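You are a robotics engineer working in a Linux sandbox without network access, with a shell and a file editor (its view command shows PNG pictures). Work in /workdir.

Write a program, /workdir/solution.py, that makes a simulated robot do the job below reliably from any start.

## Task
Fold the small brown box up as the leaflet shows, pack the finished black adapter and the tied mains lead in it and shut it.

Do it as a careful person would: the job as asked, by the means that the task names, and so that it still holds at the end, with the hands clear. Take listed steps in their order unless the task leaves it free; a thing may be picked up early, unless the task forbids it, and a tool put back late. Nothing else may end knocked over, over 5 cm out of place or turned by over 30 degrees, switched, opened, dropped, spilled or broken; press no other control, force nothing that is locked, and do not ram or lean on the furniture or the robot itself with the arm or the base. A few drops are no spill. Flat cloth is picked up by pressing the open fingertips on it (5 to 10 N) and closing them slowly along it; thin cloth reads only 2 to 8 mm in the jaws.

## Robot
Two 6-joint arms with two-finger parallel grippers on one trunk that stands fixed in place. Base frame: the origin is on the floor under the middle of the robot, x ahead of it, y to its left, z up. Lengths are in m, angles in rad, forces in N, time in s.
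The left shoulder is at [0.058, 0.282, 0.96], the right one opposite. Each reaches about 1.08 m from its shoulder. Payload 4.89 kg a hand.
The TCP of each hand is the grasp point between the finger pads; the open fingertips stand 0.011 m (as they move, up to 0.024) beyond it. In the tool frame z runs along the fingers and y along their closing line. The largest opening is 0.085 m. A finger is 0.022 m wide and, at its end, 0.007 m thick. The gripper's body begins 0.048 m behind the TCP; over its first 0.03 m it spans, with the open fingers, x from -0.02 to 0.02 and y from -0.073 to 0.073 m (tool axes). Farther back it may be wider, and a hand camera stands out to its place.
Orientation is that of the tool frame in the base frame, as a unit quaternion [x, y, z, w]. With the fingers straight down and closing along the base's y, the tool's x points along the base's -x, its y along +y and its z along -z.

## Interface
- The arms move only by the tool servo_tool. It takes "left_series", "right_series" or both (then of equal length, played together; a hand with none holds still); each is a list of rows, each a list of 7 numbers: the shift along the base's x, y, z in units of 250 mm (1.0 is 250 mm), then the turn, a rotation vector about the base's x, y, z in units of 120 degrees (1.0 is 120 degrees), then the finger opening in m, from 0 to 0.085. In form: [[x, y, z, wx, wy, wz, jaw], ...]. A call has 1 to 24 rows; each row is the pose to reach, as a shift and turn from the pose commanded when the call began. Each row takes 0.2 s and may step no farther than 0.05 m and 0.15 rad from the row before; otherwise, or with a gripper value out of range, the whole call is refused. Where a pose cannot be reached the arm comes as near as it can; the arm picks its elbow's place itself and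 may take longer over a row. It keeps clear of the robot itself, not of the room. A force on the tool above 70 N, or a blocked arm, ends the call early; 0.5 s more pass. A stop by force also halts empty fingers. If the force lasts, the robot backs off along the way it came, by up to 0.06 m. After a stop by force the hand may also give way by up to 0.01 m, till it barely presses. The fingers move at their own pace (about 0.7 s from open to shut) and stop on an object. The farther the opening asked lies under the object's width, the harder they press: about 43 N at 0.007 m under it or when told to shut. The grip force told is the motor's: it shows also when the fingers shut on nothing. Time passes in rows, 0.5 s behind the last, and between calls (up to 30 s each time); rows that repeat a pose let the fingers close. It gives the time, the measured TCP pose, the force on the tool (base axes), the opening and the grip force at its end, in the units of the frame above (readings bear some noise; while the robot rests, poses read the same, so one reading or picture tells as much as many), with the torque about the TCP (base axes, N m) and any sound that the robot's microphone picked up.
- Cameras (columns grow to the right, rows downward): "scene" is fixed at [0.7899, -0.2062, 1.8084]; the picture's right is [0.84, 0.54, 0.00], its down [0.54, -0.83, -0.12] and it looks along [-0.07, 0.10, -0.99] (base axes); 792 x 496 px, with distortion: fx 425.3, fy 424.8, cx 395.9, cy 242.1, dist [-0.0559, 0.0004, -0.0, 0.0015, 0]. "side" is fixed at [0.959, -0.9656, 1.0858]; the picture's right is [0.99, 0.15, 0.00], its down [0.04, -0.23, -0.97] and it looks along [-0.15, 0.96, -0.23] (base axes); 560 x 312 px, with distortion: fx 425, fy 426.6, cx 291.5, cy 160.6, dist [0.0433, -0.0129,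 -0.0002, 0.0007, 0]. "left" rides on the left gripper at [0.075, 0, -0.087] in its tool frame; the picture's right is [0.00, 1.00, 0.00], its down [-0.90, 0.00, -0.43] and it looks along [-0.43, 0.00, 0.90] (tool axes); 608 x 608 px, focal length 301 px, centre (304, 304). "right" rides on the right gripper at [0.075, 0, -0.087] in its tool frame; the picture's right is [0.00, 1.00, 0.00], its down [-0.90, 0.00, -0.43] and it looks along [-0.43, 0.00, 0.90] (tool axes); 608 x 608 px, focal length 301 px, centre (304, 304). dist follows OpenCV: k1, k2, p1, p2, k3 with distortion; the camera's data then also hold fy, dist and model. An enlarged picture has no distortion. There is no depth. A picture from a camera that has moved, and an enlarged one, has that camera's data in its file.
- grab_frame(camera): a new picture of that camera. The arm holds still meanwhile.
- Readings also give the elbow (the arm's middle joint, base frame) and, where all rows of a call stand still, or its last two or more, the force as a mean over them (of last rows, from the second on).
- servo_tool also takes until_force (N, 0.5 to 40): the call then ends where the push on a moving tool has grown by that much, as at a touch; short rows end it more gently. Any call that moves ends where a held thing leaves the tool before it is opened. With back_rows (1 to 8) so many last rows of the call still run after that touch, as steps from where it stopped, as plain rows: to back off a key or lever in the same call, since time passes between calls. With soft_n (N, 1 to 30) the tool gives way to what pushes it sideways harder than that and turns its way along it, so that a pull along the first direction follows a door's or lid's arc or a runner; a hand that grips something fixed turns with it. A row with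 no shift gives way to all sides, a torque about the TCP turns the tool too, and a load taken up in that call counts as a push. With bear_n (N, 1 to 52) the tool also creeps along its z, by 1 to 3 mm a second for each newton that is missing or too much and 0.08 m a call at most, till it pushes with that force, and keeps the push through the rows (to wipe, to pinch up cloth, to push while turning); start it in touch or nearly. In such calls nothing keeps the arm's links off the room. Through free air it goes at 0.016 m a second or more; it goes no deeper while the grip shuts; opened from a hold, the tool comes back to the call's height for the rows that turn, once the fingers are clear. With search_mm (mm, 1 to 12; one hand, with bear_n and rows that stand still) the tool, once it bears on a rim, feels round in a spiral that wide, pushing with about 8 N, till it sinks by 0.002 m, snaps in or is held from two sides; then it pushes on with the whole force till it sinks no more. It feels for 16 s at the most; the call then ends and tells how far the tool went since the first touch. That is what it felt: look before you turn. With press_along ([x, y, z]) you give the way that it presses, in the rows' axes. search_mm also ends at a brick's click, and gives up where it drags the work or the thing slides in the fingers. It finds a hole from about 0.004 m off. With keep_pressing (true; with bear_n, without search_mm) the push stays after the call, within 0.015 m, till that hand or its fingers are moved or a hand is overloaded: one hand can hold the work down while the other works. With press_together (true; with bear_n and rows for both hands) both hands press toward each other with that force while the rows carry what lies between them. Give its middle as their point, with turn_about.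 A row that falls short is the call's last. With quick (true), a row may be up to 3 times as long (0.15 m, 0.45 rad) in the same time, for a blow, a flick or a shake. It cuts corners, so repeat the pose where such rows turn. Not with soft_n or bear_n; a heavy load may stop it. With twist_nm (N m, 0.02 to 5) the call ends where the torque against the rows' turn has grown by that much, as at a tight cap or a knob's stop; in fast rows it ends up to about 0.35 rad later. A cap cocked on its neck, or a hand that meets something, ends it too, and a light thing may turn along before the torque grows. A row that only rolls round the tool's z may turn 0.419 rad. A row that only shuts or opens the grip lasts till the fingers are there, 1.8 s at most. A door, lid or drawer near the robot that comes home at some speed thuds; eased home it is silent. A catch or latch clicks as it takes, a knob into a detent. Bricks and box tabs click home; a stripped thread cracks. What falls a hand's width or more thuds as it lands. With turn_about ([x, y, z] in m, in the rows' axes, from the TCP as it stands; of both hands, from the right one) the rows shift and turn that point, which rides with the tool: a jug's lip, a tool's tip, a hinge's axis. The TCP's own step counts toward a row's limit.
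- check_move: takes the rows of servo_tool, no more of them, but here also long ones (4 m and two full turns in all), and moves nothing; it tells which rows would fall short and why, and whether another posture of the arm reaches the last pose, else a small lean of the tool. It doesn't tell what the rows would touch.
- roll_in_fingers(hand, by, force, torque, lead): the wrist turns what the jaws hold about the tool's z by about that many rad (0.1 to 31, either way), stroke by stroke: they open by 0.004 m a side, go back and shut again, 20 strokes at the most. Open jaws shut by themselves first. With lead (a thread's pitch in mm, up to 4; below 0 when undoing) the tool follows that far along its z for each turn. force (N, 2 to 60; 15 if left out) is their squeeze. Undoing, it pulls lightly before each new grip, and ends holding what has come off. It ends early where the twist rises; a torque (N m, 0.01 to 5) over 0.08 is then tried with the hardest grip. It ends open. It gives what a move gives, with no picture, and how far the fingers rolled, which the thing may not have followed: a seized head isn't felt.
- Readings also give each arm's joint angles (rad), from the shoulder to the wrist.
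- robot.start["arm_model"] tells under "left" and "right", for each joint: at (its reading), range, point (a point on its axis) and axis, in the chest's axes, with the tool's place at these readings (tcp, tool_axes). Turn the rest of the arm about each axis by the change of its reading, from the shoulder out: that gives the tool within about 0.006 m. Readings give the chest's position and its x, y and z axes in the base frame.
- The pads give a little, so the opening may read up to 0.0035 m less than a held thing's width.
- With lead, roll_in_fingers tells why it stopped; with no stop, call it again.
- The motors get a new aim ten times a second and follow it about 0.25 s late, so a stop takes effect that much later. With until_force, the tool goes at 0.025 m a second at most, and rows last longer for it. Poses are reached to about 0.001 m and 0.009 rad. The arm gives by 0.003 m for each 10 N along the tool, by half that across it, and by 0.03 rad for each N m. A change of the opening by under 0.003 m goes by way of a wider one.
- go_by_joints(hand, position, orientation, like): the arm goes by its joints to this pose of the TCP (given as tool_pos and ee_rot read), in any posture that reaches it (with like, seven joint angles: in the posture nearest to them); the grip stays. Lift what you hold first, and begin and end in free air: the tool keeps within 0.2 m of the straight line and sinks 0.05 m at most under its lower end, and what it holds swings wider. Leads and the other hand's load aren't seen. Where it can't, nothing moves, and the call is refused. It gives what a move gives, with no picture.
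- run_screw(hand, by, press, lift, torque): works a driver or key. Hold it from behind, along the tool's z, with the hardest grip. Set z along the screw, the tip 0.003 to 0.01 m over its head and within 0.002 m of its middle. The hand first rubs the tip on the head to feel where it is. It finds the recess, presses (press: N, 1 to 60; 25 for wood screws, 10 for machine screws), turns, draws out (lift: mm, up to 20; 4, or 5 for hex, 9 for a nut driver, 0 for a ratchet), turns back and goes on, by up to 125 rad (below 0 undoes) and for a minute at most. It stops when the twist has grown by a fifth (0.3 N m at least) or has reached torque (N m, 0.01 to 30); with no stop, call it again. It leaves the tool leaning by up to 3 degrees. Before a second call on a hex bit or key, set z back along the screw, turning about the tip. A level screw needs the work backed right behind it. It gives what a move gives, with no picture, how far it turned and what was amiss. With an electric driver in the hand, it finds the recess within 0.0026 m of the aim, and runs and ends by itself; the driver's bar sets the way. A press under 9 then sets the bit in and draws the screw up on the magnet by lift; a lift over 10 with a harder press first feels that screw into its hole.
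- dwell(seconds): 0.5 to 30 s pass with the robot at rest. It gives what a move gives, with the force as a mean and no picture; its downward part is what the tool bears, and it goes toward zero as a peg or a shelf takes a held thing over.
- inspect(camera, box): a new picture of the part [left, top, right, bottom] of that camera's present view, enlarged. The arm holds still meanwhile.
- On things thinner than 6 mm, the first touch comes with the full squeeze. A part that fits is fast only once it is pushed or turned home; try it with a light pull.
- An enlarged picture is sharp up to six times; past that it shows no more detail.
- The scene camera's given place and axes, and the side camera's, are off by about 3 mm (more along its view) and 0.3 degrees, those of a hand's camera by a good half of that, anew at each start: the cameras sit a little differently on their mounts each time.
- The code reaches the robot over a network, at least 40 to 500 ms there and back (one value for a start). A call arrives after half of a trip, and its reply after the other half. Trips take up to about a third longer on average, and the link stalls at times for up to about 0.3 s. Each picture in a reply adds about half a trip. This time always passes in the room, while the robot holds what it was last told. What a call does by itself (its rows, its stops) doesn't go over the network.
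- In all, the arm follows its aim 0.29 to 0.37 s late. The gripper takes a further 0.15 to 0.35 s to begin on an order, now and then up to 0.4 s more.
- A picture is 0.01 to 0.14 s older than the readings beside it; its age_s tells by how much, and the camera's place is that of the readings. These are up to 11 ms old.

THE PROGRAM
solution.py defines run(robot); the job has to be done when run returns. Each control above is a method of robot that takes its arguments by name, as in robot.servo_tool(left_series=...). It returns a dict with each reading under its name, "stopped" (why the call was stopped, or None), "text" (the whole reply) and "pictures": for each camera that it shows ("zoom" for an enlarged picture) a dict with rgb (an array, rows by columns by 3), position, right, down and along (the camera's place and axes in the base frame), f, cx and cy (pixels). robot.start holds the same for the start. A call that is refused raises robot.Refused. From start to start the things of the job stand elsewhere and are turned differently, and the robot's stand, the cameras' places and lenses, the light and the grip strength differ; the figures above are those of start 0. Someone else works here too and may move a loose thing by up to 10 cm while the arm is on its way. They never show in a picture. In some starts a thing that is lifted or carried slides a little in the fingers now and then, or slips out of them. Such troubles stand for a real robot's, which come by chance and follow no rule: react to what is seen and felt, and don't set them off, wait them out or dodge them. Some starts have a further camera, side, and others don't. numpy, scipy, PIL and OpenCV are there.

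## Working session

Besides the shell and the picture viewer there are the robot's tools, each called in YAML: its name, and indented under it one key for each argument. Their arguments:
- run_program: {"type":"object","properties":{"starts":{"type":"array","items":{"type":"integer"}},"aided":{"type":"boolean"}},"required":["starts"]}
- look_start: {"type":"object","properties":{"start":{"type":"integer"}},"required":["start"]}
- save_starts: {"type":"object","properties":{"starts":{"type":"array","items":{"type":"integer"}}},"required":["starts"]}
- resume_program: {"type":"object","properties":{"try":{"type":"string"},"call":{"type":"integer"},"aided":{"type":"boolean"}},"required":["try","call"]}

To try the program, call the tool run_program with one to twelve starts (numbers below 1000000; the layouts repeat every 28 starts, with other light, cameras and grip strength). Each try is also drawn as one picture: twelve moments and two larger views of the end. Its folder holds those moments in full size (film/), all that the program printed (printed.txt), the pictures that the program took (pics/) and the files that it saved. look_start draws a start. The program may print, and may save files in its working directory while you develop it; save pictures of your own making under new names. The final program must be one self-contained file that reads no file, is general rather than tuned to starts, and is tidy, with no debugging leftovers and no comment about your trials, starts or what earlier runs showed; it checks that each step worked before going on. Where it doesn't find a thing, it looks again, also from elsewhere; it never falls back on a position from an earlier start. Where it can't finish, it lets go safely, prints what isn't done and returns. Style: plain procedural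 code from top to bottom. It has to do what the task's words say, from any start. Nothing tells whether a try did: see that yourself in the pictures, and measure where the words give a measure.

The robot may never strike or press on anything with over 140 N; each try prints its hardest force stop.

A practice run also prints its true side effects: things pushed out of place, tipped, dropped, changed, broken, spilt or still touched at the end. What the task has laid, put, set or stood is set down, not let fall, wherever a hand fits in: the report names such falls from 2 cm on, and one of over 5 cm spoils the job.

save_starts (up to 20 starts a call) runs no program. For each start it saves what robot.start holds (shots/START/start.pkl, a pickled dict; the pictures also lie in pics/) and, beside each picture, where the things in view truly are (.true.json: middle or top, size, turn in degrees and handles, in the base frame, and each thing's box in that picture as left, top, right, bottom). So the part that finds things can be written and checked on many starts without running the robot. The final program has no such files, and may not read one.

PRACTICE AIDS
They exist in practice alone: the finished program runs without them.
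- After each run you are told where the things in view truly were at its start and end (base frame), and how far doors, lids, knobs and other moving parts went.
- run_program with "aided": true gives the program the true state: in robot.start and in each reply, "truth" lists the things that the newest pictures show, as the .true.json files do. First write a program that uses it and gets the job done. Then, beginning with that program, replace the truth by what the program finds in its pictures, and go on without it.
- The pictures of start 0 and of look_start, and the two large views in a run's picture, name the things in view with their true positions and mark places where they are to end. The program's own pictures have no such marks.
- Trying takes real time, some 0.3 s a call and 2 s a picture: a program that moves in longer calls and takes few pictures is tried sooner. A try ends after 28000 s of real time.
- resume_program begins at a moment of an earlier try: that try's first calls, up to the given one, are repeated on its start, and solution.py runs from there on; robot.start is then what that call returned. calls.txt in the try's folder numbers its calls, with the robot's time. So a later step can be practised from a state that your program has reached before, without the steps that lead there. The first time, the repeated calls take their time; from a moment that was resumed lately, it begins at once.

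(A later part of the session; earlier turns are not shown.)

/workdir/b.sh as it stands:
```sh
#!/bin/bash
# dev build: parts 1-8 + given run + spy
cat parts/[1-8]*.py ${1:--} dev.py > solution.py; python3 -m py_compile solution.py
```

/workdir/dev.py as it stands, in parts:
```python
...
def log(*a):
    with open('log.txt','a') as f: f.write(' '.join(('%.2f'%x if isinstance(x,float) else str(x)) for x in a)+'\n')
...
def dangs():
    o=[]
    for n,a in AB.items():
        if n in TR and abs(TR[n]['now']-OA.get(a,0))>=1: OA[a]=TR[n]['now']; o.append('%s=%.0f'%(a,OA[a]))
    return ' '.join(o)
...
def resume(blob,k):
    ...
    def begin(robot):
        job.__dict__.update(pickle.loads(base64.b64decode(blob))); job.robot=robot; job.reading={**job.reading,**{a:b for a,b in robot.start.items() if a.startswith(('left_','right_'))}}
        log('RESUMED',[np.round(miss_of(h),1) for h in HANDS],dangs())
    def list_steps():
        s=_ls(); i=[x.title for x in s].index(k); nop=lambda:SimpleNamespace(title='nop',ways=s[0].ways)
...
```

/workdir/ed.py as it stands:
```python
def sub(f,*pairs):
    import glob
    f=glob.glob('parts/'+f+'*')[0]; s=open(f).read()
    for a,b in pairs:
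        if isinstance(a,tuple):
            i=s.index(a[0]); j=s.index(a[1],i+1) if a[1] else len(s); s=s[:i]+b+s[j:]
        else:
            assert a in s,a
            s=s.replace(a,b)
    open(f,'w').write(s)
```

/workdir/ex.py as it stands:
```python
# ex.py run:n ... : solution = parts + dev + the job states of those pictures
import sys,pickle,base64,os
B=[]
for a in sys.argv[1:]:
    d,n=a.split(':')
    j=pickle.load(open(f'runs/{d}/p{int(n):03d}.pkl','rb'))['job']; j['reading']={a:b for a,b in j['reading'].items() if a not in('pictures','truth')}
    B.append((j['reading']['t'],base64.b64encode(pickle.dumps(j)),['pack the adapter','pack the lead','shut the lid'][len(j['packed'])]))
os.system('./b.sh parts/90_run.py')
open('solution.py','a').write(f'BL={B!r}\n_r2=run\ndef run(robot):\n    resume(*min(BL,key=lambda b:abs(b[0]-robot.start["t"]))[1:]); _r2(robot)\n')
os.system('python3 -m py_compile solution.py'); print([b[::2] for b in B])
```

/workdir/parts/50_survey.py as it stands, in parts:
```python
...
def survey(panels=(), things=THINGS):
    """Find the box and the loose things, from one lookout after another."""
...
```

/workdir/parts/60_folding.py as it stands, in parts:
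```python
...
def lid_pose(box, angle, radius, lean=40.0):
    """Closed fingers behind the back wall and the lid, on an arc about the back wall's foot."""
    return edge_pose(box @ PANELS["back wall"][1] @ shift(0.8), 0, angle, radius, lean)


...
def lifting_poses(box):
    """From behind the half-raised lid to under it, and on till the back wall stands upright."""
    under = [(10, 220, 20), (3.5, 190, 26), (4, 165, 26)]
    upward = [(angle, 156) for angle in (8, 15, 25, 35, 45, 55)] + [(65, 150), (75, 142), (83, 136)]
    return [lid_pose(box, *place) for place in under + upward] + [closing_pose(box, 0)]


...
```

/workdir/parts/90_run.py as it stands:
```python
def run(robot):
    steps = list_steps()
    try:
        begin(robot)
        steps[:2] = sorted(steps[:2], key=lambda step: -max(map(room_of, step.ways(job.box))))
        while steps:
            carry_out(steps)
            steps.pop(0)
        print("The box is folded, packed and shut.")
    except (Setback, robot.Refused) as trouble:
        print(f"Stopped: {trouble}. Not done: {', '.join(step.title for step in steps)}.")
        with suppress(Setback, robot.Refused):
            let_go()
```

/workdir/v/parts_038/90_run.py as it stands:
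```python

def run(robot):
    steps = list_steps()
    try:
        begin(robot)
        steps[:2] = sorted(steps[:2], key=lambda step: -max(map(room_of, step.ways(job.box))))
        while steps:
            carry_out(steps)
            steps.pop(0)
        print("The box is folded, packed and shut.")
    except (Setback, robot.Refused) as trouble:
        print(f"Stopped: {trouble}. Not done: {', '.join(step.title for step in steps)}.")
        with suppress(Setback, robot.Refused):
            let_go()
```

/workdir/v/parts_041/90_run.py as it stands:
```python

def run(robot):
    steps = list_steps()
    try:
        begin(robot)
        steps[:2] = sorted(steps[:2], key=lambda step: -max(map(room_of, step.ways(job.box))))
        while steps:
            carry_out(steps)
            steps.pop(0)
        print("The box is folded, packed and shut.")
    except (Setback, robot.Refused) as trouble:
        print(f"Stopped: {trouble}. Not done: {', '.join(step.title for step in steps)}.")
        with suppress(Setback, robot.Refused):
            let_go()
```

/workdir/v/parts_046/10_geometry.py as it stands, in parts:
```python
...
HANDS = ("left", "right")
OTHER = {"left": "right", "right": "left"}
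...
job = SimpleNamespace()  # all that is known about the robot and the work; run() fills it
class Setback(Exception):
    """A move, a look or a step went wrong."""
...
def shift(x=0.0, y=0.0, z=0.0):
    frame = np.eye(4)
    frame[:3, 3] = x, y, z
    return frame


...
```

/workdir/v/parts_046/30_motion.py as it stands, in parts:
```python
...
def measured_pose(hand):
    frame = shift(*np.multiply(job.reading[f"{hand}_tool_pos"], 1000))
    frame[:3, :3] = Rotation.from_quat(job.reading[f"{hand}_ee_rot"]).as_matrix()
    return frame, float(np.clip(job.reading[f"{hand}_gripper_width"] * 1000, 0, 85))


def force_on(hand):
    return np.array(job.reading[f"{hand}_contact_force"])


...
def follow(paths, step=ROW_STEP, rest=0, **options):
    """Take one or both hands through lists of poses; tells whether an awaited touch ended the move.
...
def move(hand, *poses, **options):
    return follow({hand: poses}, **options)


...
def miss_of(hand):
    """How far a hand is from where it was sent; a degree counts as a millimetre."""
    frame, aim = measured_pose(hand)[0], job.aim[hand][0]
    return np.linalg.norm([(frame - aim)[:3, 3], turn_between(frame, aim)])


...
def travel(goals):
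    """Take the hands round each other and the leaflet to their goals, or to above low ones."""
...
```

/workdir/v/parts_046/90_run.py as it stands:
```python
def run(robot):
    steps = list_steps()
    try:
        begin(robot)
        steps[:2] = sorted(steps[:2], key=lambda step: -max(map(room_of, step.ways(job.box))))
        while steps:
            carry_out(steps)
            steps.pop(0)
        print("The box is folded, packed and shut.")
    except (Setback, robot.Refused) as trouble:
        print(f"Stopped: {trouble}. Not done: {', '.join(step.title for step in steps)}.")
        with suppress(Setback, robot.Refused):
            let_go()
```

```bash
cd /workdir && sed -n '/^D .*pack the lead/,$p' runs/050_start118/log.txt | grep -v "look_from\|let_go" | cut -c1-190 | head -36; echo; sed -n '/^D .*pack the lead/,$p' runs/050_start123/log.txt | grep -v "look_from\|let_go" | cut -c1-190 | head -8
```

```text
D 848 pack the lead
   . 287 854 shut_lid>travel  l [ 1.7 289.7 166.8] F[0.1 0.2 0.2] j0.0 r [ 0.8 -86.6 86.9] F[-0. 0.5 0.1] j0.0  
   . 288 857 f>shut_lid  l [ -0.8 289.2 34. ] F[0.3 1.3 0.4] j0.0 r [ 0.2 -73. 37.4] F[ 0.2 0.2 -0.5] j0.0  
   . 289 862 f>shut_lid  l [ -0.9 18.8 104.2] F[-0.6 1.3 0.7] j0.0 RB=90 BW=90 LID=45 
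   . 290 863 shut_lid>tuck_flap_in  l [-0.4 8.3 92.9] F[0.6 0.8 1.6] j0.0 LID=57 
   . 291 865 shut_lid>tuck_flap_in  r [ -0.9 -59.2 76.9] F[ 0.7 -0.8 0.5] j0.0 FL=101 
   . 292 868 shut_lid>tuck_flap_in  l [-1. 3.4 85.5] F[-2.2 10.2 15.2] j0.0 r [ -2.9 -122.4 83.6] F[ 0.4 -1. -0.2] j0.0 LB=95 RB=95 LID=66 
   . 293 869 shut_lid>tuck_flap_in  l [-1.7 7.9 94.3] F[-0.3 0.5 0. ] j0.0 LB=90 RB=90 LID=56 FL=75 
   . 294 871 shut_lid>tuck_flap_in  r [ -0.9 -57.9 75.8] F[ 0.4 -1.2 1. ] j0.0 BW=87 LID=61 FL=99 
   . 295 874 shut_lid>tuck_flap_in  l [-1. 1.9 86.9] F[-4.6 3.3 20.4] j0.0 r [ -3. -119.6 86.1] F[0. 0. 0.1] j0.0 BW=90 LID=65 FL=98 
   . 296 875 shut_lid>tuck_flap_in  l [ 1.6 11.4 94.4] F[-0.4 1.2 0.2] j0.0 BW=88 LID=58 FL=75 
   . 297 877 shut_lid>tuck_flap_in  r [ -0.9 -58.7 75. ] F[-0.2 0.5 1.2] j0.0 BW=86 LID=60 FL=98 
   . 298 880 shut_lid>tuck_flap_in  l [-1.5 2.7 85.7] F[-3.2 7.8 19.3] j0.0 r [ -0.5 -117.4 82. ] F[0.4 0.3 0.2] j0.0 BW=90 LID=66 FL=100 
P Trouble as I tried to shut the lid: the flap did not go in behind the front wall
S  0.91 [-1.3 -1.6 0.1] BW=47(33) LID=36(53) FL=75(72)
   . 306 895 shut_lid>travel  l [ 1. 292.3 36. ] F[-0.8 0. -0.7] j0.2 r [ -0.1 -88.7 89. ] F[-0.4 -0.6 -0.2] j0.2  
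   . 307 897 f>shut_lid  l [ -0.6 290.6 34.2] F[-0.8 -0.2 0.3] j0.2 r [ 0.9 -71.2 39.3] F[ 0.2 -0.7 0.2] j0.2  
   . 308 902 f>shut_lid  l [ -2.3 20.4 116.5] F[-5.2 17.8 24.7] j0.2 RF=91 LB=93 RB=95 BW=80 LID=51 LW=89 RW=90 
   . 309 903 shut_lid>tuck_flap_in  l [-2.9 7.2 91.9] F[0.7 0. 1.5] j0.2 RF=90 LB=90 RB=90 WT=91 BW=89 LID=60 
   . 310 905 shut_lid>tuck_flap_in  r [ 0.5 -59.4 74. ] F[ 0.2 -0.3 0.5] j0.2 BW=85 LID=66 FL=94 
   . 311 908 shut_lid>tuck_flap_in  l [-3.2 0.5 86.7] F[-4.1 4.2 21.4] j0.2 r [ -1.4 -121.4 82.2] F[-0.5 -0. -0.6] j0.2 BW=90 FL=100 
   . 312 909 shut_lid>tuck_flap_in  l [-1.3 7.8 92.3] F[-0.4 -0.3 0.2] j0.2 BW=88 LID=62 FL=75 
   . 313 911 shut_lid>tuck_flap_in  r [ -0.8 -58.8 72. ] F[-0.4 0.3 0.3] j0.2 BW=85 LID=65 FL=97 
   . 314 914 shut_lid>tuck_flap_in  l [-1.5 0.5 86.9] F[-1.4 3.5 20.6] j0.2 r [ -1.5 -119.3 84.8] F[-0.1 -0.1 0.7] j0.2 BW=90 LID=66 FL=100 
   . 315 915 shut_lid>tuck_flap_in  l [-1. 10.4 95.2] F[-0.1 0.3 0. ] j0.2 BW=87 LID=60 FL=75 
   . 316 917 shut_lid>tuck_flap_in  r [ 0.8 -58.9 75.2] F[-0. 0.2 0.2] j0.2 BW=85 LID=62 FL=97 
   . 317 920 shut_lid>tuck_flap_in  l [-1.1 0.5 86.5] F[-3.5 2.9 20.6] j0.2 r [ -1.4 -118. 84.7] F[-0.2 0.3 0.3] j0.2 BW=90 LID=66 FL=100 
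P Trouble as I tried to shut the lid: the flap did not go in behind the front wall
S  0.89 [-1.4 -2.1 -0.1] BW=47(33) LID=37(54) FL=75(72)
   . 325 935 shut_lid>travel  l [ -0.3 288.7 36. ] F[-0.3 0.7 -1. ] j0.0 r [ -1. -88.5 85.8] F[-0.2 -0.7 -0.6] j0.0  
   . 326 937 f>shut_lid  l [ -1.1 289.6 35.2] F[-0. 0.3 0.7] j0.0 r [ -1.4 -72.9 37.8] F[-0.2 -0.6 0.2] j0.0  
   . 327 942 f>shut_lid  l [ 0.6 24. 123.2] F[-7.6 29.4 38.6] j0.0 LF=91 RF=91 LB=91 FW=90 BW=76 LID=51 
P Trouble as I tried to shut the lid: an arm fell short of its aim
S  0.91 [-1.3 -2. -0.1] BW=48(34) LID=38(54) FL=75(72)
   . 335 960 shut_lid>travel  l [ 0.4 290.8 36.4] F[-0.3 -0.8 -1.3] j0.0 r [ 1.3 -90.9 87.5] F[ 0.1 -0.7 -0.4] j0.0  
   . 336 962 f>shut_lid  l [ 0.2 290.3 34.7] F[ 0.2 -0.6 0.3] j0.0 r [ -1.7 -74.3 39.1] F[-0.9 1. -0.3] j0.0  

D 829 pack the lead
   . 299 834 shut_lid>travel  l [ -0.2 290.3 159. ] F[ 0.5 -0.2 -0.3] j0.0 r [ -0.2 -88.6 86.9] F[-0.8 -0.2 0.1] j0.0  
   . 300 836 f>shut_lid  l [ -0. 289.9 34.6] F[-0.2 -0.1 0.7] j0.0 r [ 0.3 -74.2 39.1] F[-0.5 -0.5 0.6] j0.0  
   . 301 842 f>shut_lid  l [ -1. 16.9 103.2] F[-0.9 0.7 1.3] j0.0 RB=90 BW=90 LID=46 
   . 302 842 shut_lid>tuck_flap_in  l [ 0.1 6.9 91.3] F[1.2 1.3 0.6] j0.0 LID=59 
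   . 303 844 shut_lid>tuck_flap_in  r [ -0.7 -58.9 75.5] F[ 0. -0.4 0.1] j0.0 BW=89 LID=61 FL=102 
   . 304 847 shut_lid>tuck_flap_in  l [-0. 0.8 77.3] F[0. 0.7 0.8] j0.0 r [ 0.3 -120. 84. ] F[-0.6 -0.7 -0.5] j0.0 LID=76 FL=100 
   . 305 849 f>shut_lid  l [-0.5 -4.1 60.6] F[0.2 0.2 0.6] j0.0 BW=90 LID=92 FL=88 
```

```bash
cd /workdir && for s in 119 123 122; do grep -B5 -A9 "^P Trouble" runs/050_start$s/log.txt | grep -v "look_from\|let_go\| pic " | cut -c1-150; grep "^C ad" runs/050_start$s/log.txt | head -3; done; grep -B7 "^P Trouble" runs/050_start120/log.txt | cut -c1-150
```

```text
   . 229 630 pick_up>travel  l [ 50.2 271.8 330.1] F[0.2 0.7 0.1] j85.0 r [ -84.1 -225.9 121.9] F[-0.7 -0.5 0.7] j84.9  
C adapter True [-1.  0. -3.]
   . 231 632 take_to>pick_up  r [ -83.5 -224.4 81.9] F[0.6 0.3 0.1] j84.9  
   . 232 635 pick_up>lower_until_touch TOUCH r [ -82.5 -224.9 36.5] F[0.5 0.1 1.6] j85.0  
P Trouble as I tried to pack the adapter: the fingers met something on their way down to the adapter
S  0.93 [-0. -0.1 -0. ] BW=28(28)
   . 239 648 pick_up>travel  l [ 49.3 271.8 329.9] F[-0.1 0.2 -0.1] j85.0 r [-123.7 -279.9 121.9] F[-0.4 -0.7 0.5] j84.9  
C adapter True [-1. -0. -1.]
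C adapter True [-1. -1. -3.]
C adapter True [-1.  0. -3.]
C adapter True [-1. -0. -1.]
   . 236 676 pick_up>travel  l [ -8. 188.7 330. ] F[-0.2 -0.6 -0.1] j85.0 r [ 139.4 -342.3 122. ] F[-0.2 0.4 -0.4] j85.0  
C adapter True [-0. -3.  2.]
   . 238 679 take_to>pick_up  r [ 138. -340.9 82.5] F[-1.4 -0.2 -0.2] j85.0  
   . 239 682 pick_up>lower_until_touch TOUCH r [ 138.1 -340.7 45.8] F[-1.5 -0.2 2.4] j85.0  
P Trouble as I tried to pack the adapter: the fingers met something on their way down to the adapter
S  0.92 [-0.4 -0.7 0.2] BW=28(29)
   . 247 702 pick_up>travel  l [ -7.9 187.1 329.9] F[ 0.9 -0.5 -0.6] j85.0 r [ 102.4 -393.3 146.4] F[-1.2 -0.2 0.6] j85.0  
   . 248 703 pick_up>travel  l [ -8. 187.2 329.9] F[-0.5 0.4 0.1] j85.0 r [ 100.7 -413.6 122.3] F[-0.6 -0.3 0.2] j85.0  
C adapter True [-0. -3.  2.]
C adapter True [-1. -2.  1.]
C adapter True [-2.  0. -3.]
C adapter True [-1. -1. -2.]
   . 160 489 take_to>pick_up  r [ 48. -342.9 83.5] F[-0.4 -0.2 -0.1] j85.0  
   . 161 493 pick_up>lower_until_touch  r [ 49.4 -342.6 21.1] F[ 0.4 0.3 -0.3] j85.0  
   . 162 496 take_to>pick_up  r [ 49.4 -342.7 8.2] F[-0.2 -0.9 -0.6] j0.0  
P Trouble as I tried to roll the front wall over the ears: the fingers did not close on the adapter
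S  0.98 [-0.9 -0.2 0.2] FW=49(53) WT=1(1) IW=12(3)
   . 168 512 take_places>travel  l [ 2.4 65.2 88. ] F[-0.2 0. 0.3] j0.0 r [ 2.5 -174.9 126.6] F[ 0.2 -0.1 -0.4] j29.8  
   . 169 514 take_places>travel  l [-0.1 45.8 86.5] F[ 0.1 0. -0.1] j0.0 r [ 1.8 -172.7 125.9] F[ 0.3 -0.1 0.5] j29.8  
   . 170 519 take_places>lower_until_touch TOUCH l [ 0.1 42.4 4.4] F[ 0.6 -0.4 1.3] j0.0  
   . 171 521 roll_front_wall>take_places  l [ 0.3 42.7 3.9] F[-2.3 -4.1 12. ] j0.0  
C adapter True [-0. -2.  1.]
C adapter True [-1. -1. -2.]
C adapter True [-1. -1.  1.]
   . 44 100 fold_up>take_places  l [ 0.1 45.2 3.7] F[ 1.7 -0.4 10.3] j0.0  
   . 45 102 fold_up>scoop  r [-160.7 -40.3 3.8] F[ 0.6 0.3 -1.3] j0.0  
   . 46 104 fold_up>scoop  r [-152.9 -40.7 0.1] F[-4.7 1.3 2.2] j0.0  
   . 47 105 fold_up>scoop  r [-152.2 -41.2 -0.1] F[-6.8 1.7 7.2] j0.0  
   . 48 106 fold_up>scoop  r [-151.9 -41.2 -0.1] F[-8.7 -2.9 2.1] j0.0  
   . 49 108 fold_up>scoop  r [-142.2 -41. 29. ] F[-7.2 0.5 2.3] j0.0 LS=31 
   ! 50 109 fold_up>scoop  r [-155.9 -39.9 -0.4] F[-0.4 2.5 6.2] j0.0 LS=9 stopped in row 4 (right hand): the force on the tool passed its limit at 70
P Trouble as I tried to fold up the left side: stopped in row 4 (right hand): the force on the tool passed its limit at 70 N (the readings are from af
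```

```bash
cd /workdir && python3 - <<'E'
from ed import sub
sub('60',
('''    move(hand, arc(0, reach + 2, 0, 26), arc(0, reach + 4, 0, 12), arc(0, reach + 3, 0, 1), rest=1)''',
 '''    move(hand, arc(0, reach + 2, 0, 26), arc(0, reach + 4, 0, 12), *[arc(0, reach + 3, 0, z) for z in (6, 3, 1.5)])'''),
('''def closing_pose(box, angle):''','''def closing_pose(box, angle, up_the_lid=76):'''),
('(0, 0.75, 76)), 90, 35, 90,','(0, 0.75, up_the_lid)), 90, 35, 90,'),
(('def tuck_flap_in(','    move(closer, lid(76)'),'''def tuck_flap_in(closer, guider, deeper):
    """Hold the lid ajar, push its flap back over the front wall, and lower it; tells whether it went in."""
    lid, guide = partial(closing_pose, job.box), partial(guide_pose, job.box @ shift(y=deeper))
    move(closer, lid(57))
    move(guider, guide(-90, 58), guide(-95, 85), guide(-84, 104), guide(-68, 98), guide(-57, 88), guide(-47, 81))
    follow({closer: [lid(angle) for angle in range(60, 71, 2)],
            guider: [guide(-46.5, 80), guide(-46.5, 78), guide(-47, 76.5), guide(-49, 75), guide(-52, 74),
                     guide(-56, 74), guide(-70, 74), guide(-110, 90)]})
    return force_on(closer)[2] < 7


def shut_lid(way):
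    """Bend the lid over, the other hand keeping the box from sliding and then steering the flap.

    A lid that is bent already is first pushed near its hinge, so that its wings clear the ears."""
    closer, guider = way.hand, OTHER[way.hand]
    lid, guide = partial(closing_pose, job.box), partial(guide_pose, job.box)
    travel({closer: way.poses[0], guider: guide(-80, 45)})
    follow({closer: way.poses[:1], guider: [guide(-80, 45), guide(-64, 45)]}, step=25)
    if job.angles["lid"] < 25:
        move(closer, *lifting_poses(job.box), *[lid(angle) for angle in range(6, 47, 8)])
    else:
        move(closer, *[lid_pose(job.box, angle, 75) for angle in range(18, 91, 12)], lid(40, 25), lid(46), step=12)
    if not any(tuck_flap_in(closer, guider, deeper) for deeper in (0, 4, -3, 7)):
        raise Setback("the flap did not go in behind the front wall")
'''))
sub('70',('measured_pose(hand)[1] + 6)','measured_pose(hand)[1] + 5)'))
E
grep -n "pic" runs/050_start118/log.txt | sed -n '/ 28[0-9] /p;/ 30[0-9] /p' | cut -c1-60; python3 ex.py 050_start118:286 050_start118:305
```

```text
329:   . 282 f>look_closely pic left 
334:   . 285 survey>look_from pic left 
335:   . 286 survey>look_from pic right 
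354:   . 304 survey>look_from pic left 
355:   . 305 survey>look_from pic right 
[(848.1, 'shut the lid'), (888.5, 'shut the lid')]
```

```bash
cd /workdir && python3 - <<'E'
s=open('dev.py').read()
a="""        log('RESUMED',[np.round(miss_of(h),1) for h in HANDS],dangs())
"""
assert a in s
s=s.replace(a,a+"""        with suppress(Setback): survey(['lid','back wall','flap'] if k=='shut the lid' else ['back wall'])
""")
open('dev.py','w').write(s)
E
python3 ex.py 050_start118:286 050_start118:305
```

```text
[(848.1, 'shut the lid'), (888.5, 'shut the lid')]
```

resume_program:
  try: "050_start118"
  call: 286
  aided: true

```text
start 118: the program ran to its end; ended at 893 s after 16 calls; force stops 0; side effects: none; picture: runs/051_start118/film.png
truly, at the start (base frame, m): small brown box middle [0.395, -0.409, 0.741], turned 1.0 degrees; finished black adapter middle [0.521, -0.691, 0.764], turned -16.0 degrees; small brown box inside top [0.395, -0.407, 0.742], turned 1.0 degrees; tied mains lead middle [0.375, -0.027, 0.754], turned 176.0 degrees; line lamp switch rocker middle [0.785, -0.2, 1.193], turned to 7.0 degrees (shut -7.0, open 7.0); small brown box front wall middle [0.396, -0.499, 0.741], turned to -0.0 degrees (shut 90.0, open 0.0); small brown box wall top middle [0.397, -0.529, 0.741], turned to -0.0 degrees (shut 90.0, open 0.0); small brown box right side middle [0.509, -0.406, 0.741], turned to -0.0 degrees (shut 90.0, open 0.0); small brown box right front ear middle [0.51, -0.495, 0.741], turned to -0.0 degrees (shut 90.0, open 0.0); small brown box inner wall middle [0.398, -0.559, 0.741], turned to -0.0 degrees (shut 90.0, open 0.0); small brown box back wall middle [0.393, -0.318, 0.741], turned to -0.0 degrees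 (shut 90.0, open 0.0); small brown box left side middle [0.28, -0.411, 0.741], turned to -0.0 degrees (shut 90.0, open 0.0); small brown box left front ear middle [0.283, -0.5, 0.741], turned to -0.0 degrees (shut 90.0, open 0.0); small brown box right back ear middle [0.506, -0.317, 0.741], turned to 0.0 degrees (shut 90.0, open 0.0); small brown box left back ear middle [0.279, -0.322, 0.741], turned to 0.0 degrees (shut 90.0, open 0.0); leaflet middle [0.709, -0.32, 0.883], turned -91.0 degrees
truly, at the end (base frame, m): small brown box middle [0.466, -0.255, 0.741], turned -4.0 degrees; finished black adapter middle [0.464, -0.275, 0.765], turned -97.0 degrees; small brown box inside top [0.466, -0.253, 0.742], turned -4.0 degrees; tied mains lead middle [0.466, -0.219, 0.756], turned -3.0 degrees; small brown box lid middle [0.466, -0.249, 0.797], turned to 92.3 degrees (shut 90.0, open 0.0); small brown box back wall middle [0.47, -0.192, 0.769], turned to 87.9 degrees (shut 90.0, open 0.0); small brown box right back ear middle [0.526, -0.198, 0.768], turned to 89.6 degrees (shut 90.0, open 0.0); small brown box left back ear middle [0.414, -0.191, 0.768], turned to 89.6 degrees (shut 90.0, open 0.0); small brown box wall top middle [0.462, -0.315, 0.797], turned to 91.3 degrees (shut 90.0, open 0.0); small brown box right lid wing middle [0.547, -0.257, 0.776], turned to 93.8 degrees (shut 90.0, open 0.0); small brown box left lid wing middle [0.384, -0.247, 0.776], turned to 90.9 degrees (shut 90.0, open 0.0); line lamp switch rocker middle [0.785, -0.2, 1.193], turned to 7.0 degrees (shut -7.0, open 7.0); small brown box right side middle [0.551, -0.26, 0.769], turned to 90.9 degrees (shut 90.0, open 0.0); small brown box left side middle [0.381, -0.249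, 0.769], turned to 91.2 degrees (shut 90.0, open 0.0); small brown box lid flap middle [0.463, -0.308, 0.773], turned to 87.6 degrees (shut 90.0, open 0.0); small brown box inner wall middle [0.462, -0.312, 0.769], turned to 88.0 degrees (shut 90.0, open 0.0)
truly, parts that move: line lamp switch rocker turns from -7 (shut) to 7 (open) degrees: 7 at the start, 7 to 7 on the way, 7 at the end; small brown box front wall turns from 90 (shut) to 0 (open) degrees: -0 at the start, -0.1 to 90.5 on the way, 89.5 at the end; small brown box wall top turns from 90 (shut) to 0 (open) degrees: -0 at the start, -0 to 102.5 on the way, 91.3 at the end; small brown box right side turns from 90 (shut) to 0 (open) degrees: -0 at the start, -0 to 161 on the way, 90.9 at the end; small brown box right front ear turns from 90 (shut) to 0 (open) degrees: -0 at the start, -71.4 to 149.7 on the way, 89.6 at the end; small brown box inner wall turns from 90 (shut) to 0 (open) degrees: -0 at the start, -0 to 106.2 on the way, 88 at the end; small brown box back wall turns from 90 (shut) to 0 (open) degrees: -0 at the start, -0.4 to 90.4 on the way, 87.9 at the end; small brown box left side turns from 90 (shut) to 0 (open) degrees: -0 at the start, -0 to 160.8 on the way, 91.2 at the end
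```

resume_program:
  try: "050_start118"
  call: 305
  aided: true

```text
start 118: the program ran to its end; ended at 937 s after 17 calls; force stops 0; side effects: none; picture: runs/052_start118/film.png
truly, at the start (base frame, m): small brown box middle [0.395, -0.409, 0.741], turned 1.0 degrees; finished black adapter middle [0.521, -0.691, 0.764], turned -16.0 degrees; small brown box inside top [0.395, -0.407, 0.742], turned 1.0 degrees; tied mains lead middle [0.375, -0.027, 0.754], turned 176.0 degrees; line lamp switch rocker middle [0.785, -0.2, 1.193], turned to 7.0 degrees (shut -7.0, open 7.0); small brown box front wall middle [0.396, -0.499, 0.741], turned to -0.0 degrees (shut 90.0, open 0.0); small brown box wall top middle [0.397, -0.529, 0.741], turned to -0.0 degrees (shut 90.0, open 0.0); small brown box right side middle [0.509, -0.406, 0.741], turned to -0.0 degrees (shut 90.0, open 0.0); small brown box right front ear middle [0.51, -0.495, 0.741], turned to -0.0 degrees (shut 90.0, open 0.0); small brown box inner wall middle [0.398, -0.559, 0.741], turned to -0.0 degrees (shut 90.0, open 0.0); small brown box back wall middle [0.393, -0.318, 0.741], turned to -0.0 degrees (shut 90.0, open 0.0); small brown box left side middle [0.28, -0.411, 0.741], turned to -0.0 degrees (shut 90.0, open 0.0); small brown box left front ear middle [0.283, -0.5, 0.741], turned to -0.0 degrees (shut 90.0, open 0.0); small brown box right back ear middle [0.506, -0.317, 0.741], turned to 0.0 degrees (shut 90.0, open 0.0); small brown box left back ear middle [0.279, -0.322, 0.741], turned to 0.0 degrees (shut 90.0, open 0.0); leaflet middle [0.709, -0.32, 0.883], turned -91.0 degrees
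truly, at the end (base frame, m): small brown box middle [0.466, -0.255, 0.741], turned -4.0 degrees; finished black adapter middle [0.464, -0.275, 0.765], turned -97.0 degrees; tied mains lead middle [0.466, -0.219, 0.756], turned -3.0 degrees; small brown box lid middle [0.466, -0.249, 0.798], turned to 91.4 degrees (shut 90.0, open 0.0); small brown box back wall middle [0.47, -0.192, 0.769], turned to 87.8 degrees (shut 90.0, open 0.0); small brown box right back ear middle [0.526, -0.199, 0.768], turned to 89.6 degrees (shut 90.0, open 0.0); small brown box left back ear middle [0.414, -0.191, 0.768], turned to 89.6 degrees (shut 90.0, open 0.0); small brown box wall top middle [0.462, -0.315, 0.797], turned to 91.3 degrees (shut 90.0, open 0.0); small brown box right lid wing middle [0.547, -0.258, 0.777], turned to 93.8 degrees (shut 90.0, open 0.0); small brown box left lid wing middle [0.384, -0.247, 0.777], turned to 90.9 degrees (shut 90.0, open 0.0); line lamp switch rocker middle [0.785, -0.2, 1.193], turned to 7.0 degrees (shut -7.0, open 7.0); small brown box right side middle [0.551, -0.26, 0.769], turned to 90.9 degrees (shut 90.0, open 0.0); small brown box left side middle [0.381, -0.249, 0.769], turned to 91.2 degrees (shut 90.0, open 0.0); small brown box lid flap middle [0.463, -0.308, 0.775], turned to 88.4 degrees (shut 90.0, open 0.0); small brown box inner wall middle [0.462, -0.312, 0.769], turned to 88.0 degrees (shut 90.0, open 0.0); small brown box front wall middle [0.462, -0.317, 0.769], turned to 89.5 degrees (shut 90.0, open 0.0)
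truly, parts that move: line lamp switch rocker turns from -7 (shut) to 7 (open) degrees: 7 at the start, 7 to 7 on the way, 7 at the end; small brown box front wall turns from 90 (shut) to 0 (open) degrees: -0 at the start, -0 to 89.5 on the way, 89.5 at the end; small brown box wall top turns from 90 (shut) to 0 (open) degrees: -0 at the start, -0 to 91.3 on the way, 91.3 at the end; small brown box right side turns from 90 (shut) to 0 (open) degrees: -0 at the start, -0 to 90.9 on the way, 90.9 at the end; small brown box right front ear turns from 90 (shut) to 0 (open) degrees: -0 at the start, -0 to -0 on the way, -0 at the end; small brown box inner wall turns from 90 (shut) to 0 (open) degrees: -0 at the start, -0 to 88 on the way, 88 at the end; small brown box back wall turns from 90 (shut) to 0 (open) degrees: -0 at the start, -0 to 90.6 on the way, 87.8 at the end; small brown box left side turns from 90 (shut) to 0 (open) degrees: -0 at the start, -0 to 91.2 on the way, 91.2 at the end
```

```bash
cd /workdir; for r in 051 052; do grep -v "look_from\|let_go" runs/${r}_start118/log.txt | cut -c1-170 | head -24; done
```

```text
RESUMED [np.float64(0.5), np.float64(0.4)] LS=91 RS=91 LB=90 RB=89 WT=91 IW=88 BW=30 LW=91 RW=94 FL=73
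S  0.91 [-1.1 -1.9 -0. ] FW=-999(91) BW=30(31) LID=0(-1) FL=73(73) LF=-999(86) RF=-999(86)
   . 4 857 shut_lid>travel  l [ -0. 290.5 163.5] F[ 0. -0.7 0.1] j0.1 r [ 0.8 -91.1 85.6] F[ 0.9 0.2 -0.2] j0.0 LF=90 RF=90 FW=90 
   . 5 859 f>shut_lid  l [ 1.3 291. 34.5] F[ 0.9 -0.1 -0.4] j0.1 r [ 0.1 -72.5 38.9] F[-1.2 -0.6 -0.3] j0.0  
   . 6 864 f>shut_lid  l [ -0.9 18.5 103.4] F[ 0. -0.2 1.1] j0.1 RB=90 BW=90 LID=46 
   . 7 865 <genexpr>>tuck_flap_in  l [-1.4 8.1 93.5] F[-0.5 1.5 0.1] j0.1 LID=57 
   . 8 868 <genexpr>>tuck_flap_in  r [ -0.6 -56.1 75.8] F[ 0.1 -0.2 1.1] j0.0 LID=58 FL=105 
   . 9 870 <genexpr>>tuck_flap_in  l [-0.5 1.2 78.2] F[-1. 0.9 1.4] j0.1 r [ -1.3 -117. 83.6] F[-0.1 0.2 0.1] j0.0 LID=74 FL=100 
   . 10 872 f>shut_lid  l [-0.1 -2.7 61.1] F[-0.2 -0.4 1. ] j0.1 LID=92 FL=88 
   . 11 876 f>shut_lid   
   . 12 877 f>shut_lid  l [ 0.2 -4.7 110.2] F[ 0. -0.7 -0.2] j0.1 BW=88 
   . 13 888 f>shut_lid   
S  0.89 [-0.6 -2. 0. ] BW=88(84) LID=92(91) FL=88(95)
D 892 shut the lid
P The box is folded, packed and shut.
RESUMED [np.float64(0.5), np.float64(1.4)] LS=91 RS=91 LB=90 RB=89 WT=91 IW=88 BW=47 LID=36 LW=91 RW=94 FL=75
S  0.90 [-1.4 -1.4 0. ] FW=-999(90) BW=47(33) LID=36(53) FL=75(72) LF=-999(85) RF=-999(86)
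   . 4 898 shut_lid>travel  l [ -0.4 290.6 34.5] F[-0.6 0.5 0.3] j0.1 r [ 0.7 -90.6 86.9] F[-0.2 0.4 1. ] j0.0 FW=90 
   . 5 899 f>shut_lid  l [ -1. 289.7 34.7] F[-0.4 0.2 0.3] j0.1 r [ 0.9 -72.7 38.2] F[ 0.1 0.5 -0.9] j0.0  
   . 6 905 f>shut_lid  l [-0.4 71.2 68.9] F[ 0.9 -0.2 1.2] j0.1 BW=80 LID=40 
   . 7 908 f>shut_lid  l [ -2. 16.7 104.1] F[-0.6 0.6 -0.4] j0.1 BW=89 LID=48 
   . 8 909 <genexpr>>tuck_flap_in  l [-2. 8.1 92.6] F[ 0.4 -0.6 1. ] j0.1 LID=59 
   . 9 911 <genexpr>>tuck_flap_in  r [ 0.8 -57. 73.4] F[-0.5 -0.3 1.2] j0.0 BW=86 LID=64 FL=100 
   . 10 914 <genexpr>>tuck_flap_in  l [-1.8 1.3 76.8] F[0.9 0.6 2.1] j0.1 r [ 0.3 -119. 83.7] F[-0.1 -0.2 0.3] j0.0 BW=88 LID=78 FL=97 
   . 11 916 f>shut_lid  l [-1.1 -3. 61.9] F[-0.6 0.2 1.6] j0.1 RB=90 BW=90 LID=91 FL=89 
   . 12 919 f>shut_lid   
   . 13 921 f>shut_lid  l [ -0.6 -1.2 112.7] F[-0.6 -0.3 -0.5] j0.1 BW=88 
   . 14 932 f>shut_lid   
S  0.92 [-1. -1.4 -0. ] BW=88(85) LID=91(90) FL=88(95) LF=-999(86) RF=-999(86)
D 936 shut the lid
P The box is folded, packed and shut.
```

```bash
cd /workdir && ./b.sh parts/90_run.py && echo ok && grep -c "^BL=" solution.py
```

```text
ok
0
```

run_program:
  starts: [124,125,126,127,128,129,130,131,132,133,134,135]
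  aided: true

```text
start 124: the program ran to its end; ended at 803 s after 295 calls; force stops 0; side effects: none; picture: runs/053_start124/film.png
truly, at the start (base frame, m): small brown box middle [0.651, 0.1, 0.741], turned 27.0 degrees; finished black adapter middle [0.892, -0.21, 0.764], turned -82.0 degrees; small brown box inside top [0.651, 0.101, 0.742], turned 27.0 degrees; tied mains lead middle [0.408, 0.226, 0.754], turned 82.0 degrees; line lamp switch rocker middle [0.767, 0.413, 1.193], turned to 7.0 degrees (shut -7.0, open 7.0); small brown box lid flap middle [0.532, 0.33, 0.741], turned to -0.0 degrees (shut 90.0, open 0.0); small brown box lid middle [0.57, 0.257, 0.741], turned to 0.0 degrees (shut 90.0, open 0.0); small brown box right lid wing middle [0.661, 0.308, 0.741], turned to 0.0 degrees (shut 90.0, open 0.0); small brown box left lid wing middle [0.477, 0.213, 0.741], turned to 0.0 degrees (shut 90.0, open 0.0); small brown box back wall middle [0.61, 0.18, 0.741], turned to -0.0 degrees (shut 90.0, open 0.0); small brown box right back ear middle [0.711, 0.232, 0.741], turned to 0.0 degrees (shut 90.0, open 0.0); small brown box left front ear middle [0.591, -0.031, 0.741], turned to -0.0 degrees (shut 90.0, open 0.0); small brown box left back ear middle [0.509, 0.127, 0.741], turned to 0.0 degrees (shut 90.0, open 0.0); small brown box inner wall middle [0.72, -0.033, 0.741], turned to 0.0 degrees (shut 90.0, open 0.0); small brown box wall top middle [0.707, -0.007, 0.741], turned to 0.0 degrees (shut 90.0, open 0.0); small brown box front wall middle [0.693, 0.02, 0.741], turned to -0.0 degrees (shut 90.0, open 0.0)
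truly, at the end (base frame, m): small brown box middle [0.681, -0.009, 0.741], turned 34.0 degrees; finished black adapter middle [0.687, -0.023, 0.765], turned -57.0 degrees; small brown box inside top [0.681, -0.008, 0.742], turned 34.0 degrees; tied mains lead middle [0.661, 0.019, 0.756], turned 35.0 degrees; small brown box wall top middle [0.715, -0.059, 0.797], turned to 87.5 degrees (shut 90.0, open 0.0); small brown box lid middle [0.678, -0.004, 0.796], turned to 92.6 degrees (shut 90.0, open 0.0); small brown box lid flap middle [0.711, -0.053, 0.772], turned to 87.3 degrees (shut 90.0, open 0.0); small brown box right front ear middle [0.761, -0.027, 0.768], turned to 89.6 degrees (shut 90.0, open 0.0); small brown box front wall middle [0.716, -0.061, 0.769], turned to 89.5 degrees (shut 90.0, open 0.0); small brown box inner wall middle [0.713, -0.056, 0.77], turned to 91.7 degrees (shut 90.0, open 0.0); small brown box right lid wing middle [0.747, 0.039, 0.776], turned to 93.4 degrees (shut 90.0, open 0.0); line lamp switch rocker middle [0.767, 0.413, 1.193], turned to 7.0 degrees (shut -7.0, open 7.0); small brown box left front ear middle [0.668, -0.09, 0.768], turned to 89.6 degrees (shut 90.0, open 0.0); small brown box right side middle [0.752, 0.039, 0.769], turned to 91.3 degrees (shut 90.0, open 0.0); small brown box left lid wing middle [0.612, -0.053, 0.776], turned to 92.5 degrees (shut 90.0, open 0.0); small brown box left side middle [0.611, -0.057, 0.769], turned to 91.3 degrees (shut 90.0, open 0.0)
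truly, parts that move: line lamp switch rocker turns from -7 (shut) to 7 (open) degrees: 7 at the start, 7 to 7 on the way, 7 at the end; small brown box lid flap turns from 90 (shut) to 0 (open) degrees: -0 at the start, -0 to 124.4 on the way, 87.3 at the end; small brown box lid turns from 90 (shut) to 0 (open) degrees: 0 at the start, -0.7 to 92.6 on the way, 92.6 at the end; small brown box right lid wing turns from 90 (shut) to 0 (open) degrees: 0 at the start, 0 to 156.5 on the way, 93.4 at the end; small brown box left lid wing turns from 90 (shut) to 0 (open) degrees: 0 at the start, 0 to 155.1 on the way, 92.5 at the end; small brown box back wall turns from 90 (shut) to 0 (open) degrees: -0 at the start, -0.5 to 90.4 on the way, 87.9 at the end; small brown box right back ear turns from 90 (shut) to 0 (open) degrees: 0 at the start, -72.5 to 149.9 on the way, 89.6 at the end; small brown box left front ear turns from 90 (shut) to 0 (open) degrees: -0 at the start, -69.7 to 150.2 on the way, 89.6 at the end

start 125: the program ran to its end; ended at 914 s after 304 calls; force stops 0; side effects: none; picture: runs/053_start125/film.png
truly, at the start (base frame, m): small brown box middle [0.443, -0.414, 0.741], turned -7.0 degrees; finished black adapter middle [0.42, -0.696, 0.764], turned 79.0 degrees; small brown box inside top [0.443, -0.412, 0.742], turned -7.0 degrees; tied mains lead middle [0.393, -0.098, 0.754], turned -134.0 degrees; small brown box front wall middle [0.432, -0.503, 0.741], turned to -0.0 degrees (shut 90.0, open 0.0); small brown box wall top middle [0.429, -0.533, 0.741], turned to -0.0 degrees (shut 90.0, open 0.0); small brown box inner wall middle [0.425, -0.563, 0.741], turned to -0.0 degrees (shut 90.0, open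 0.0); small brown box right front ear middle [0.545, -0.516, 0.741], turned to -0.0 degrees (shut 90.0, open 0.0); small brown box left front ear middle [0.319, -0.489, 0.741], turned to -0.0 degrees (shut 90.0, open 0.0); small brown box right side middle [0.556, -0.427, 0.741], turned to -0.0 degrees (shut 90.0, open 0.0); small brown box left side middle [0.33, -0.4, 0.741], turned to -0.0 degrees (shut 90.0, open 0.0); small brown box back wall middle [0.454, -0.324, 0.741], turned to -0.0 degrees (shut 90.0, open 0.0); line lamp switch rocker middle [0.835, -0.2, 1.193], turned to 7.0 degrees (shut -7.0, open 7.0); small brown box lid flap middle [0.473, -0.156, 0.741], turned to -0.0 degrees (shut 90.0, open 0.0); leaflet middle [0.733, -0.461, 0.883], turned -91.0 degrees; small brown box right back ear middle [0.566, -0.339, 0.741], turned to 0.0 degrees (shut 90.0, open 0.0)
truly, at the end (base frame, m): small brown box middle [0.464, -0.37, 0.741], turned -12.0 degrees; finished black adapter middle [0.459, -0.388, 0.765], turned -103.0 degrees; small brown box inside top [0.464, -0.369, 0.742], turned -12.0 degrees; tied mains lead middle [0.472, -0.334, 0.756], turned -12.0 degrees; line lamp switch rocker middle [0.835, -0.2, 1.193], turned to 7.0 degrees (shut -7.0, open 7.0); small brown box wall top middle [0.451, -0.429, 0.797], turned to 93.8 degrees (shut 90.0, open 0.0); leaflet middle [0.733, -0.461, 0.883], turned -91.0 degrees; small brown box back wall middle [0.477, -0.308, 0.769], turned to 87.9 degrees (shut 90.0, open 0.0); small brown box right front ear middle [0.506, -0.44, 0.768], turned to 89.6 degrees (shut 90.0, open 0.0); small brown box right back ear middle [0.531, -0.323, 0.768], turned to 89.6 degrees (shut 90.0, open 0.0); small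 brown box lid middle [0.465, -0.364, 0.796], turned to 92.8 degrees (shut 90.0, open 0.0); small brown box left back ear middle [0.421, -0.3, 0.768], turned to 89.6 degrees (shut 90.0, open 0.0); small brown box front wall middle [0.451, -0.431, 0.769], turned to 89.5 degrees (shut 90.0, open 0.0); small brown box lid flap middle [0.453, -0.422, 0.771], turned to 87.1 degrees (shut 90.0, open 0.0); small brown box inner wall middle [0.452, -0.426, 0.769], turned to 85.4 degrees (shut 90.0, open 0.0); small brown box right lid wing middle [0.544, -0.384, 0.775], turned to 93.6 degrees (shut 90.0, open 0.0)
truly, parts that move: small brown box front wall turns from 90 (shut) to 0 (open) degrees: -0 at the start, -0.1 to 90.5 on the way, 89.5 at the end; small brown box wall top turns from 90 (shut) to 0 (open) degrees: -0 at the start, -0 to 102.4 on the way, 93.8 at the end; small brown box inner wall turns from 90 (shut) to 0 (open) degrees: -0 at the start, -0 to 105.3 on the way, 85.4 at the end; small brown box right front ear turns from 90 (shut) to 0 (open) degrees: -0 at the start, -71.5 to 149.4 on the way, 89.6 at the end; small brown box left front ear turns from 90 (shut) to 0 (open) degrees: -0 at the start, -63.1 to 149.2 on the way, 89.6 at the end; small brown box right side turns from 90 (shut) to 0 (open) degrees: -0 at the start, -0 to 161 on the way, 91.3 at the end; small brown box left side turns from 90 (shut) to 0 (open) degrees: -0 at the start, -0 to 158.7 on the way, 91.3 at the end; small brown box back wall turns from 90 (shut) to 0 (open) degrees: -0 at the start, -0.3 to 90.4 on the way, 87.9 at the end

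start 126: the program ran to its end; ended at 799 s after 279 calls; force stops 0; side effects: none; picture: runs/053_start126/film.png
truly, at the start (base frame, m): small brown box middle [0.5, -0.029, 0.741], turned -3.0 degrees; finished black adapter middle [0.644, -0.332, 0.764], turned 110.0 degrees; small brown box inside top [0.5, -0.028, 0.742], turned -3.0 degrees; tied mains lead middle [0.649, 0.309, 0.754], turned 113.0 degrees; small brown box inner wall middle [0.493, -0.179, 0.741], turned to -0.0 degrees (shut 90.0, open 0.0); small brown box lid flap middle [0.512, 0.23, 0.741], turned to -0.0 degrees (shut 90.0, open 0.0); small brown box wall top middle [0.494, -0.15, 0.741], turned to -0.0 degrees (shut 90.0, open 0.0); small brown box lid middle [0.508, 0.147, 0.741], turned to -0.0 degrees (shut 90.0, open 0.0); small brown box front wall middle [0.496, -0.119, 0.741], turned to -0.0 degrees (shut 90.0, open 0.0); small brown box right lid wing middle [0.612, 0.146, 0.741], turned to 0.0 degrees (shut 90.0, open 0.0); small brown box left lid wing middle [0.405, 0.156, 0.741], turned to 0.0 degrees (shut 90.0, open 0.0); small brown box right front ear middle [0.609, -0.123, 0.741], turned to -0.0 degrees (shut 90.0, open 0.0); small brown box back wall middle [0.504, 0.061, 0.741], turned to -0.0 degrees (shut 90.0, open 0.0); small brown box left front ear middle [0.382, -0.113, 0.741], turned to -0.0 degrees (shut 90.0, open 0.0); small brown box right back ear middle [0.618, 0.055, 0.741], turned to 0.0 degrees (shut 90.0, open 0.0); small brown box left back ear middle [0.39, 0.065, 0.741], turned to 0.0 degrees (shut 90.0, open 0.0)
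truly, at the end (base frame, m): small brown box middle [0.522, -0.031, 0.741], turned -2.0 degrees; finished black adapter middle [0.52, -0.047, 0.765], turned -92.0 degrees; small brown box inside top [0.522, -0.03, 0.742], turned -2.0 degrees; tied mains lead middle [0.522, 0.005, 0.756], turned -3.0 degrees; small brown box wall top middle [0.52, -0.091, 0.797], turned to 90.8 degrees (shut 90.0, open 0.0); small brown box right front ear middle [0.576, -0.093, 0.768], turned to 89.6 degrees (shut 90.0, open 0.0); small brown box front wall middle [0.52, -0.094, 0.769], turned to 89.5 degrees (shut 90.0, open 0.0); small brown box lid flap middle [0.52, -0.085, 0.771], turned to 87.0 degrees (shut 90.0, open 0.0); small brown box inner wall middle [0.52, -0.088, 0.769], turned to 88.5 degrees (shut 90.0, open 0.0); small brown box lid middle [0.522, -0.026, 0.796], turned to 92.9 degrees (shut 90.0, open 0.0); small brown box left front ear middle [0.464, -0.089, 0.768], turned to 89.6 degrees (shut 90.0, open 0.0); small brown box right lid wing middle [0.603, -0.031, 0.775], turned to 92.4 degrees (shut 90.0, open 0.0); small brown box right side middle [0.607, -0.034, 0.769], turned to 91.3 degrees (shut 90.0, open 0.0); small brown box left lid wing middle [0.44, -0.026, 0.775], turned to 93.1 degrees (shut 90.0, open 0.0); small brown box back wall middle [0.524, 0.032, 0.769], turned to 87.9 degrees (shut 90.0, open 0.0); small brown box right back ear middle [0.579, 0.027, 0.768], turned to 89.6 degrees (shut 90.0, open 0.0)
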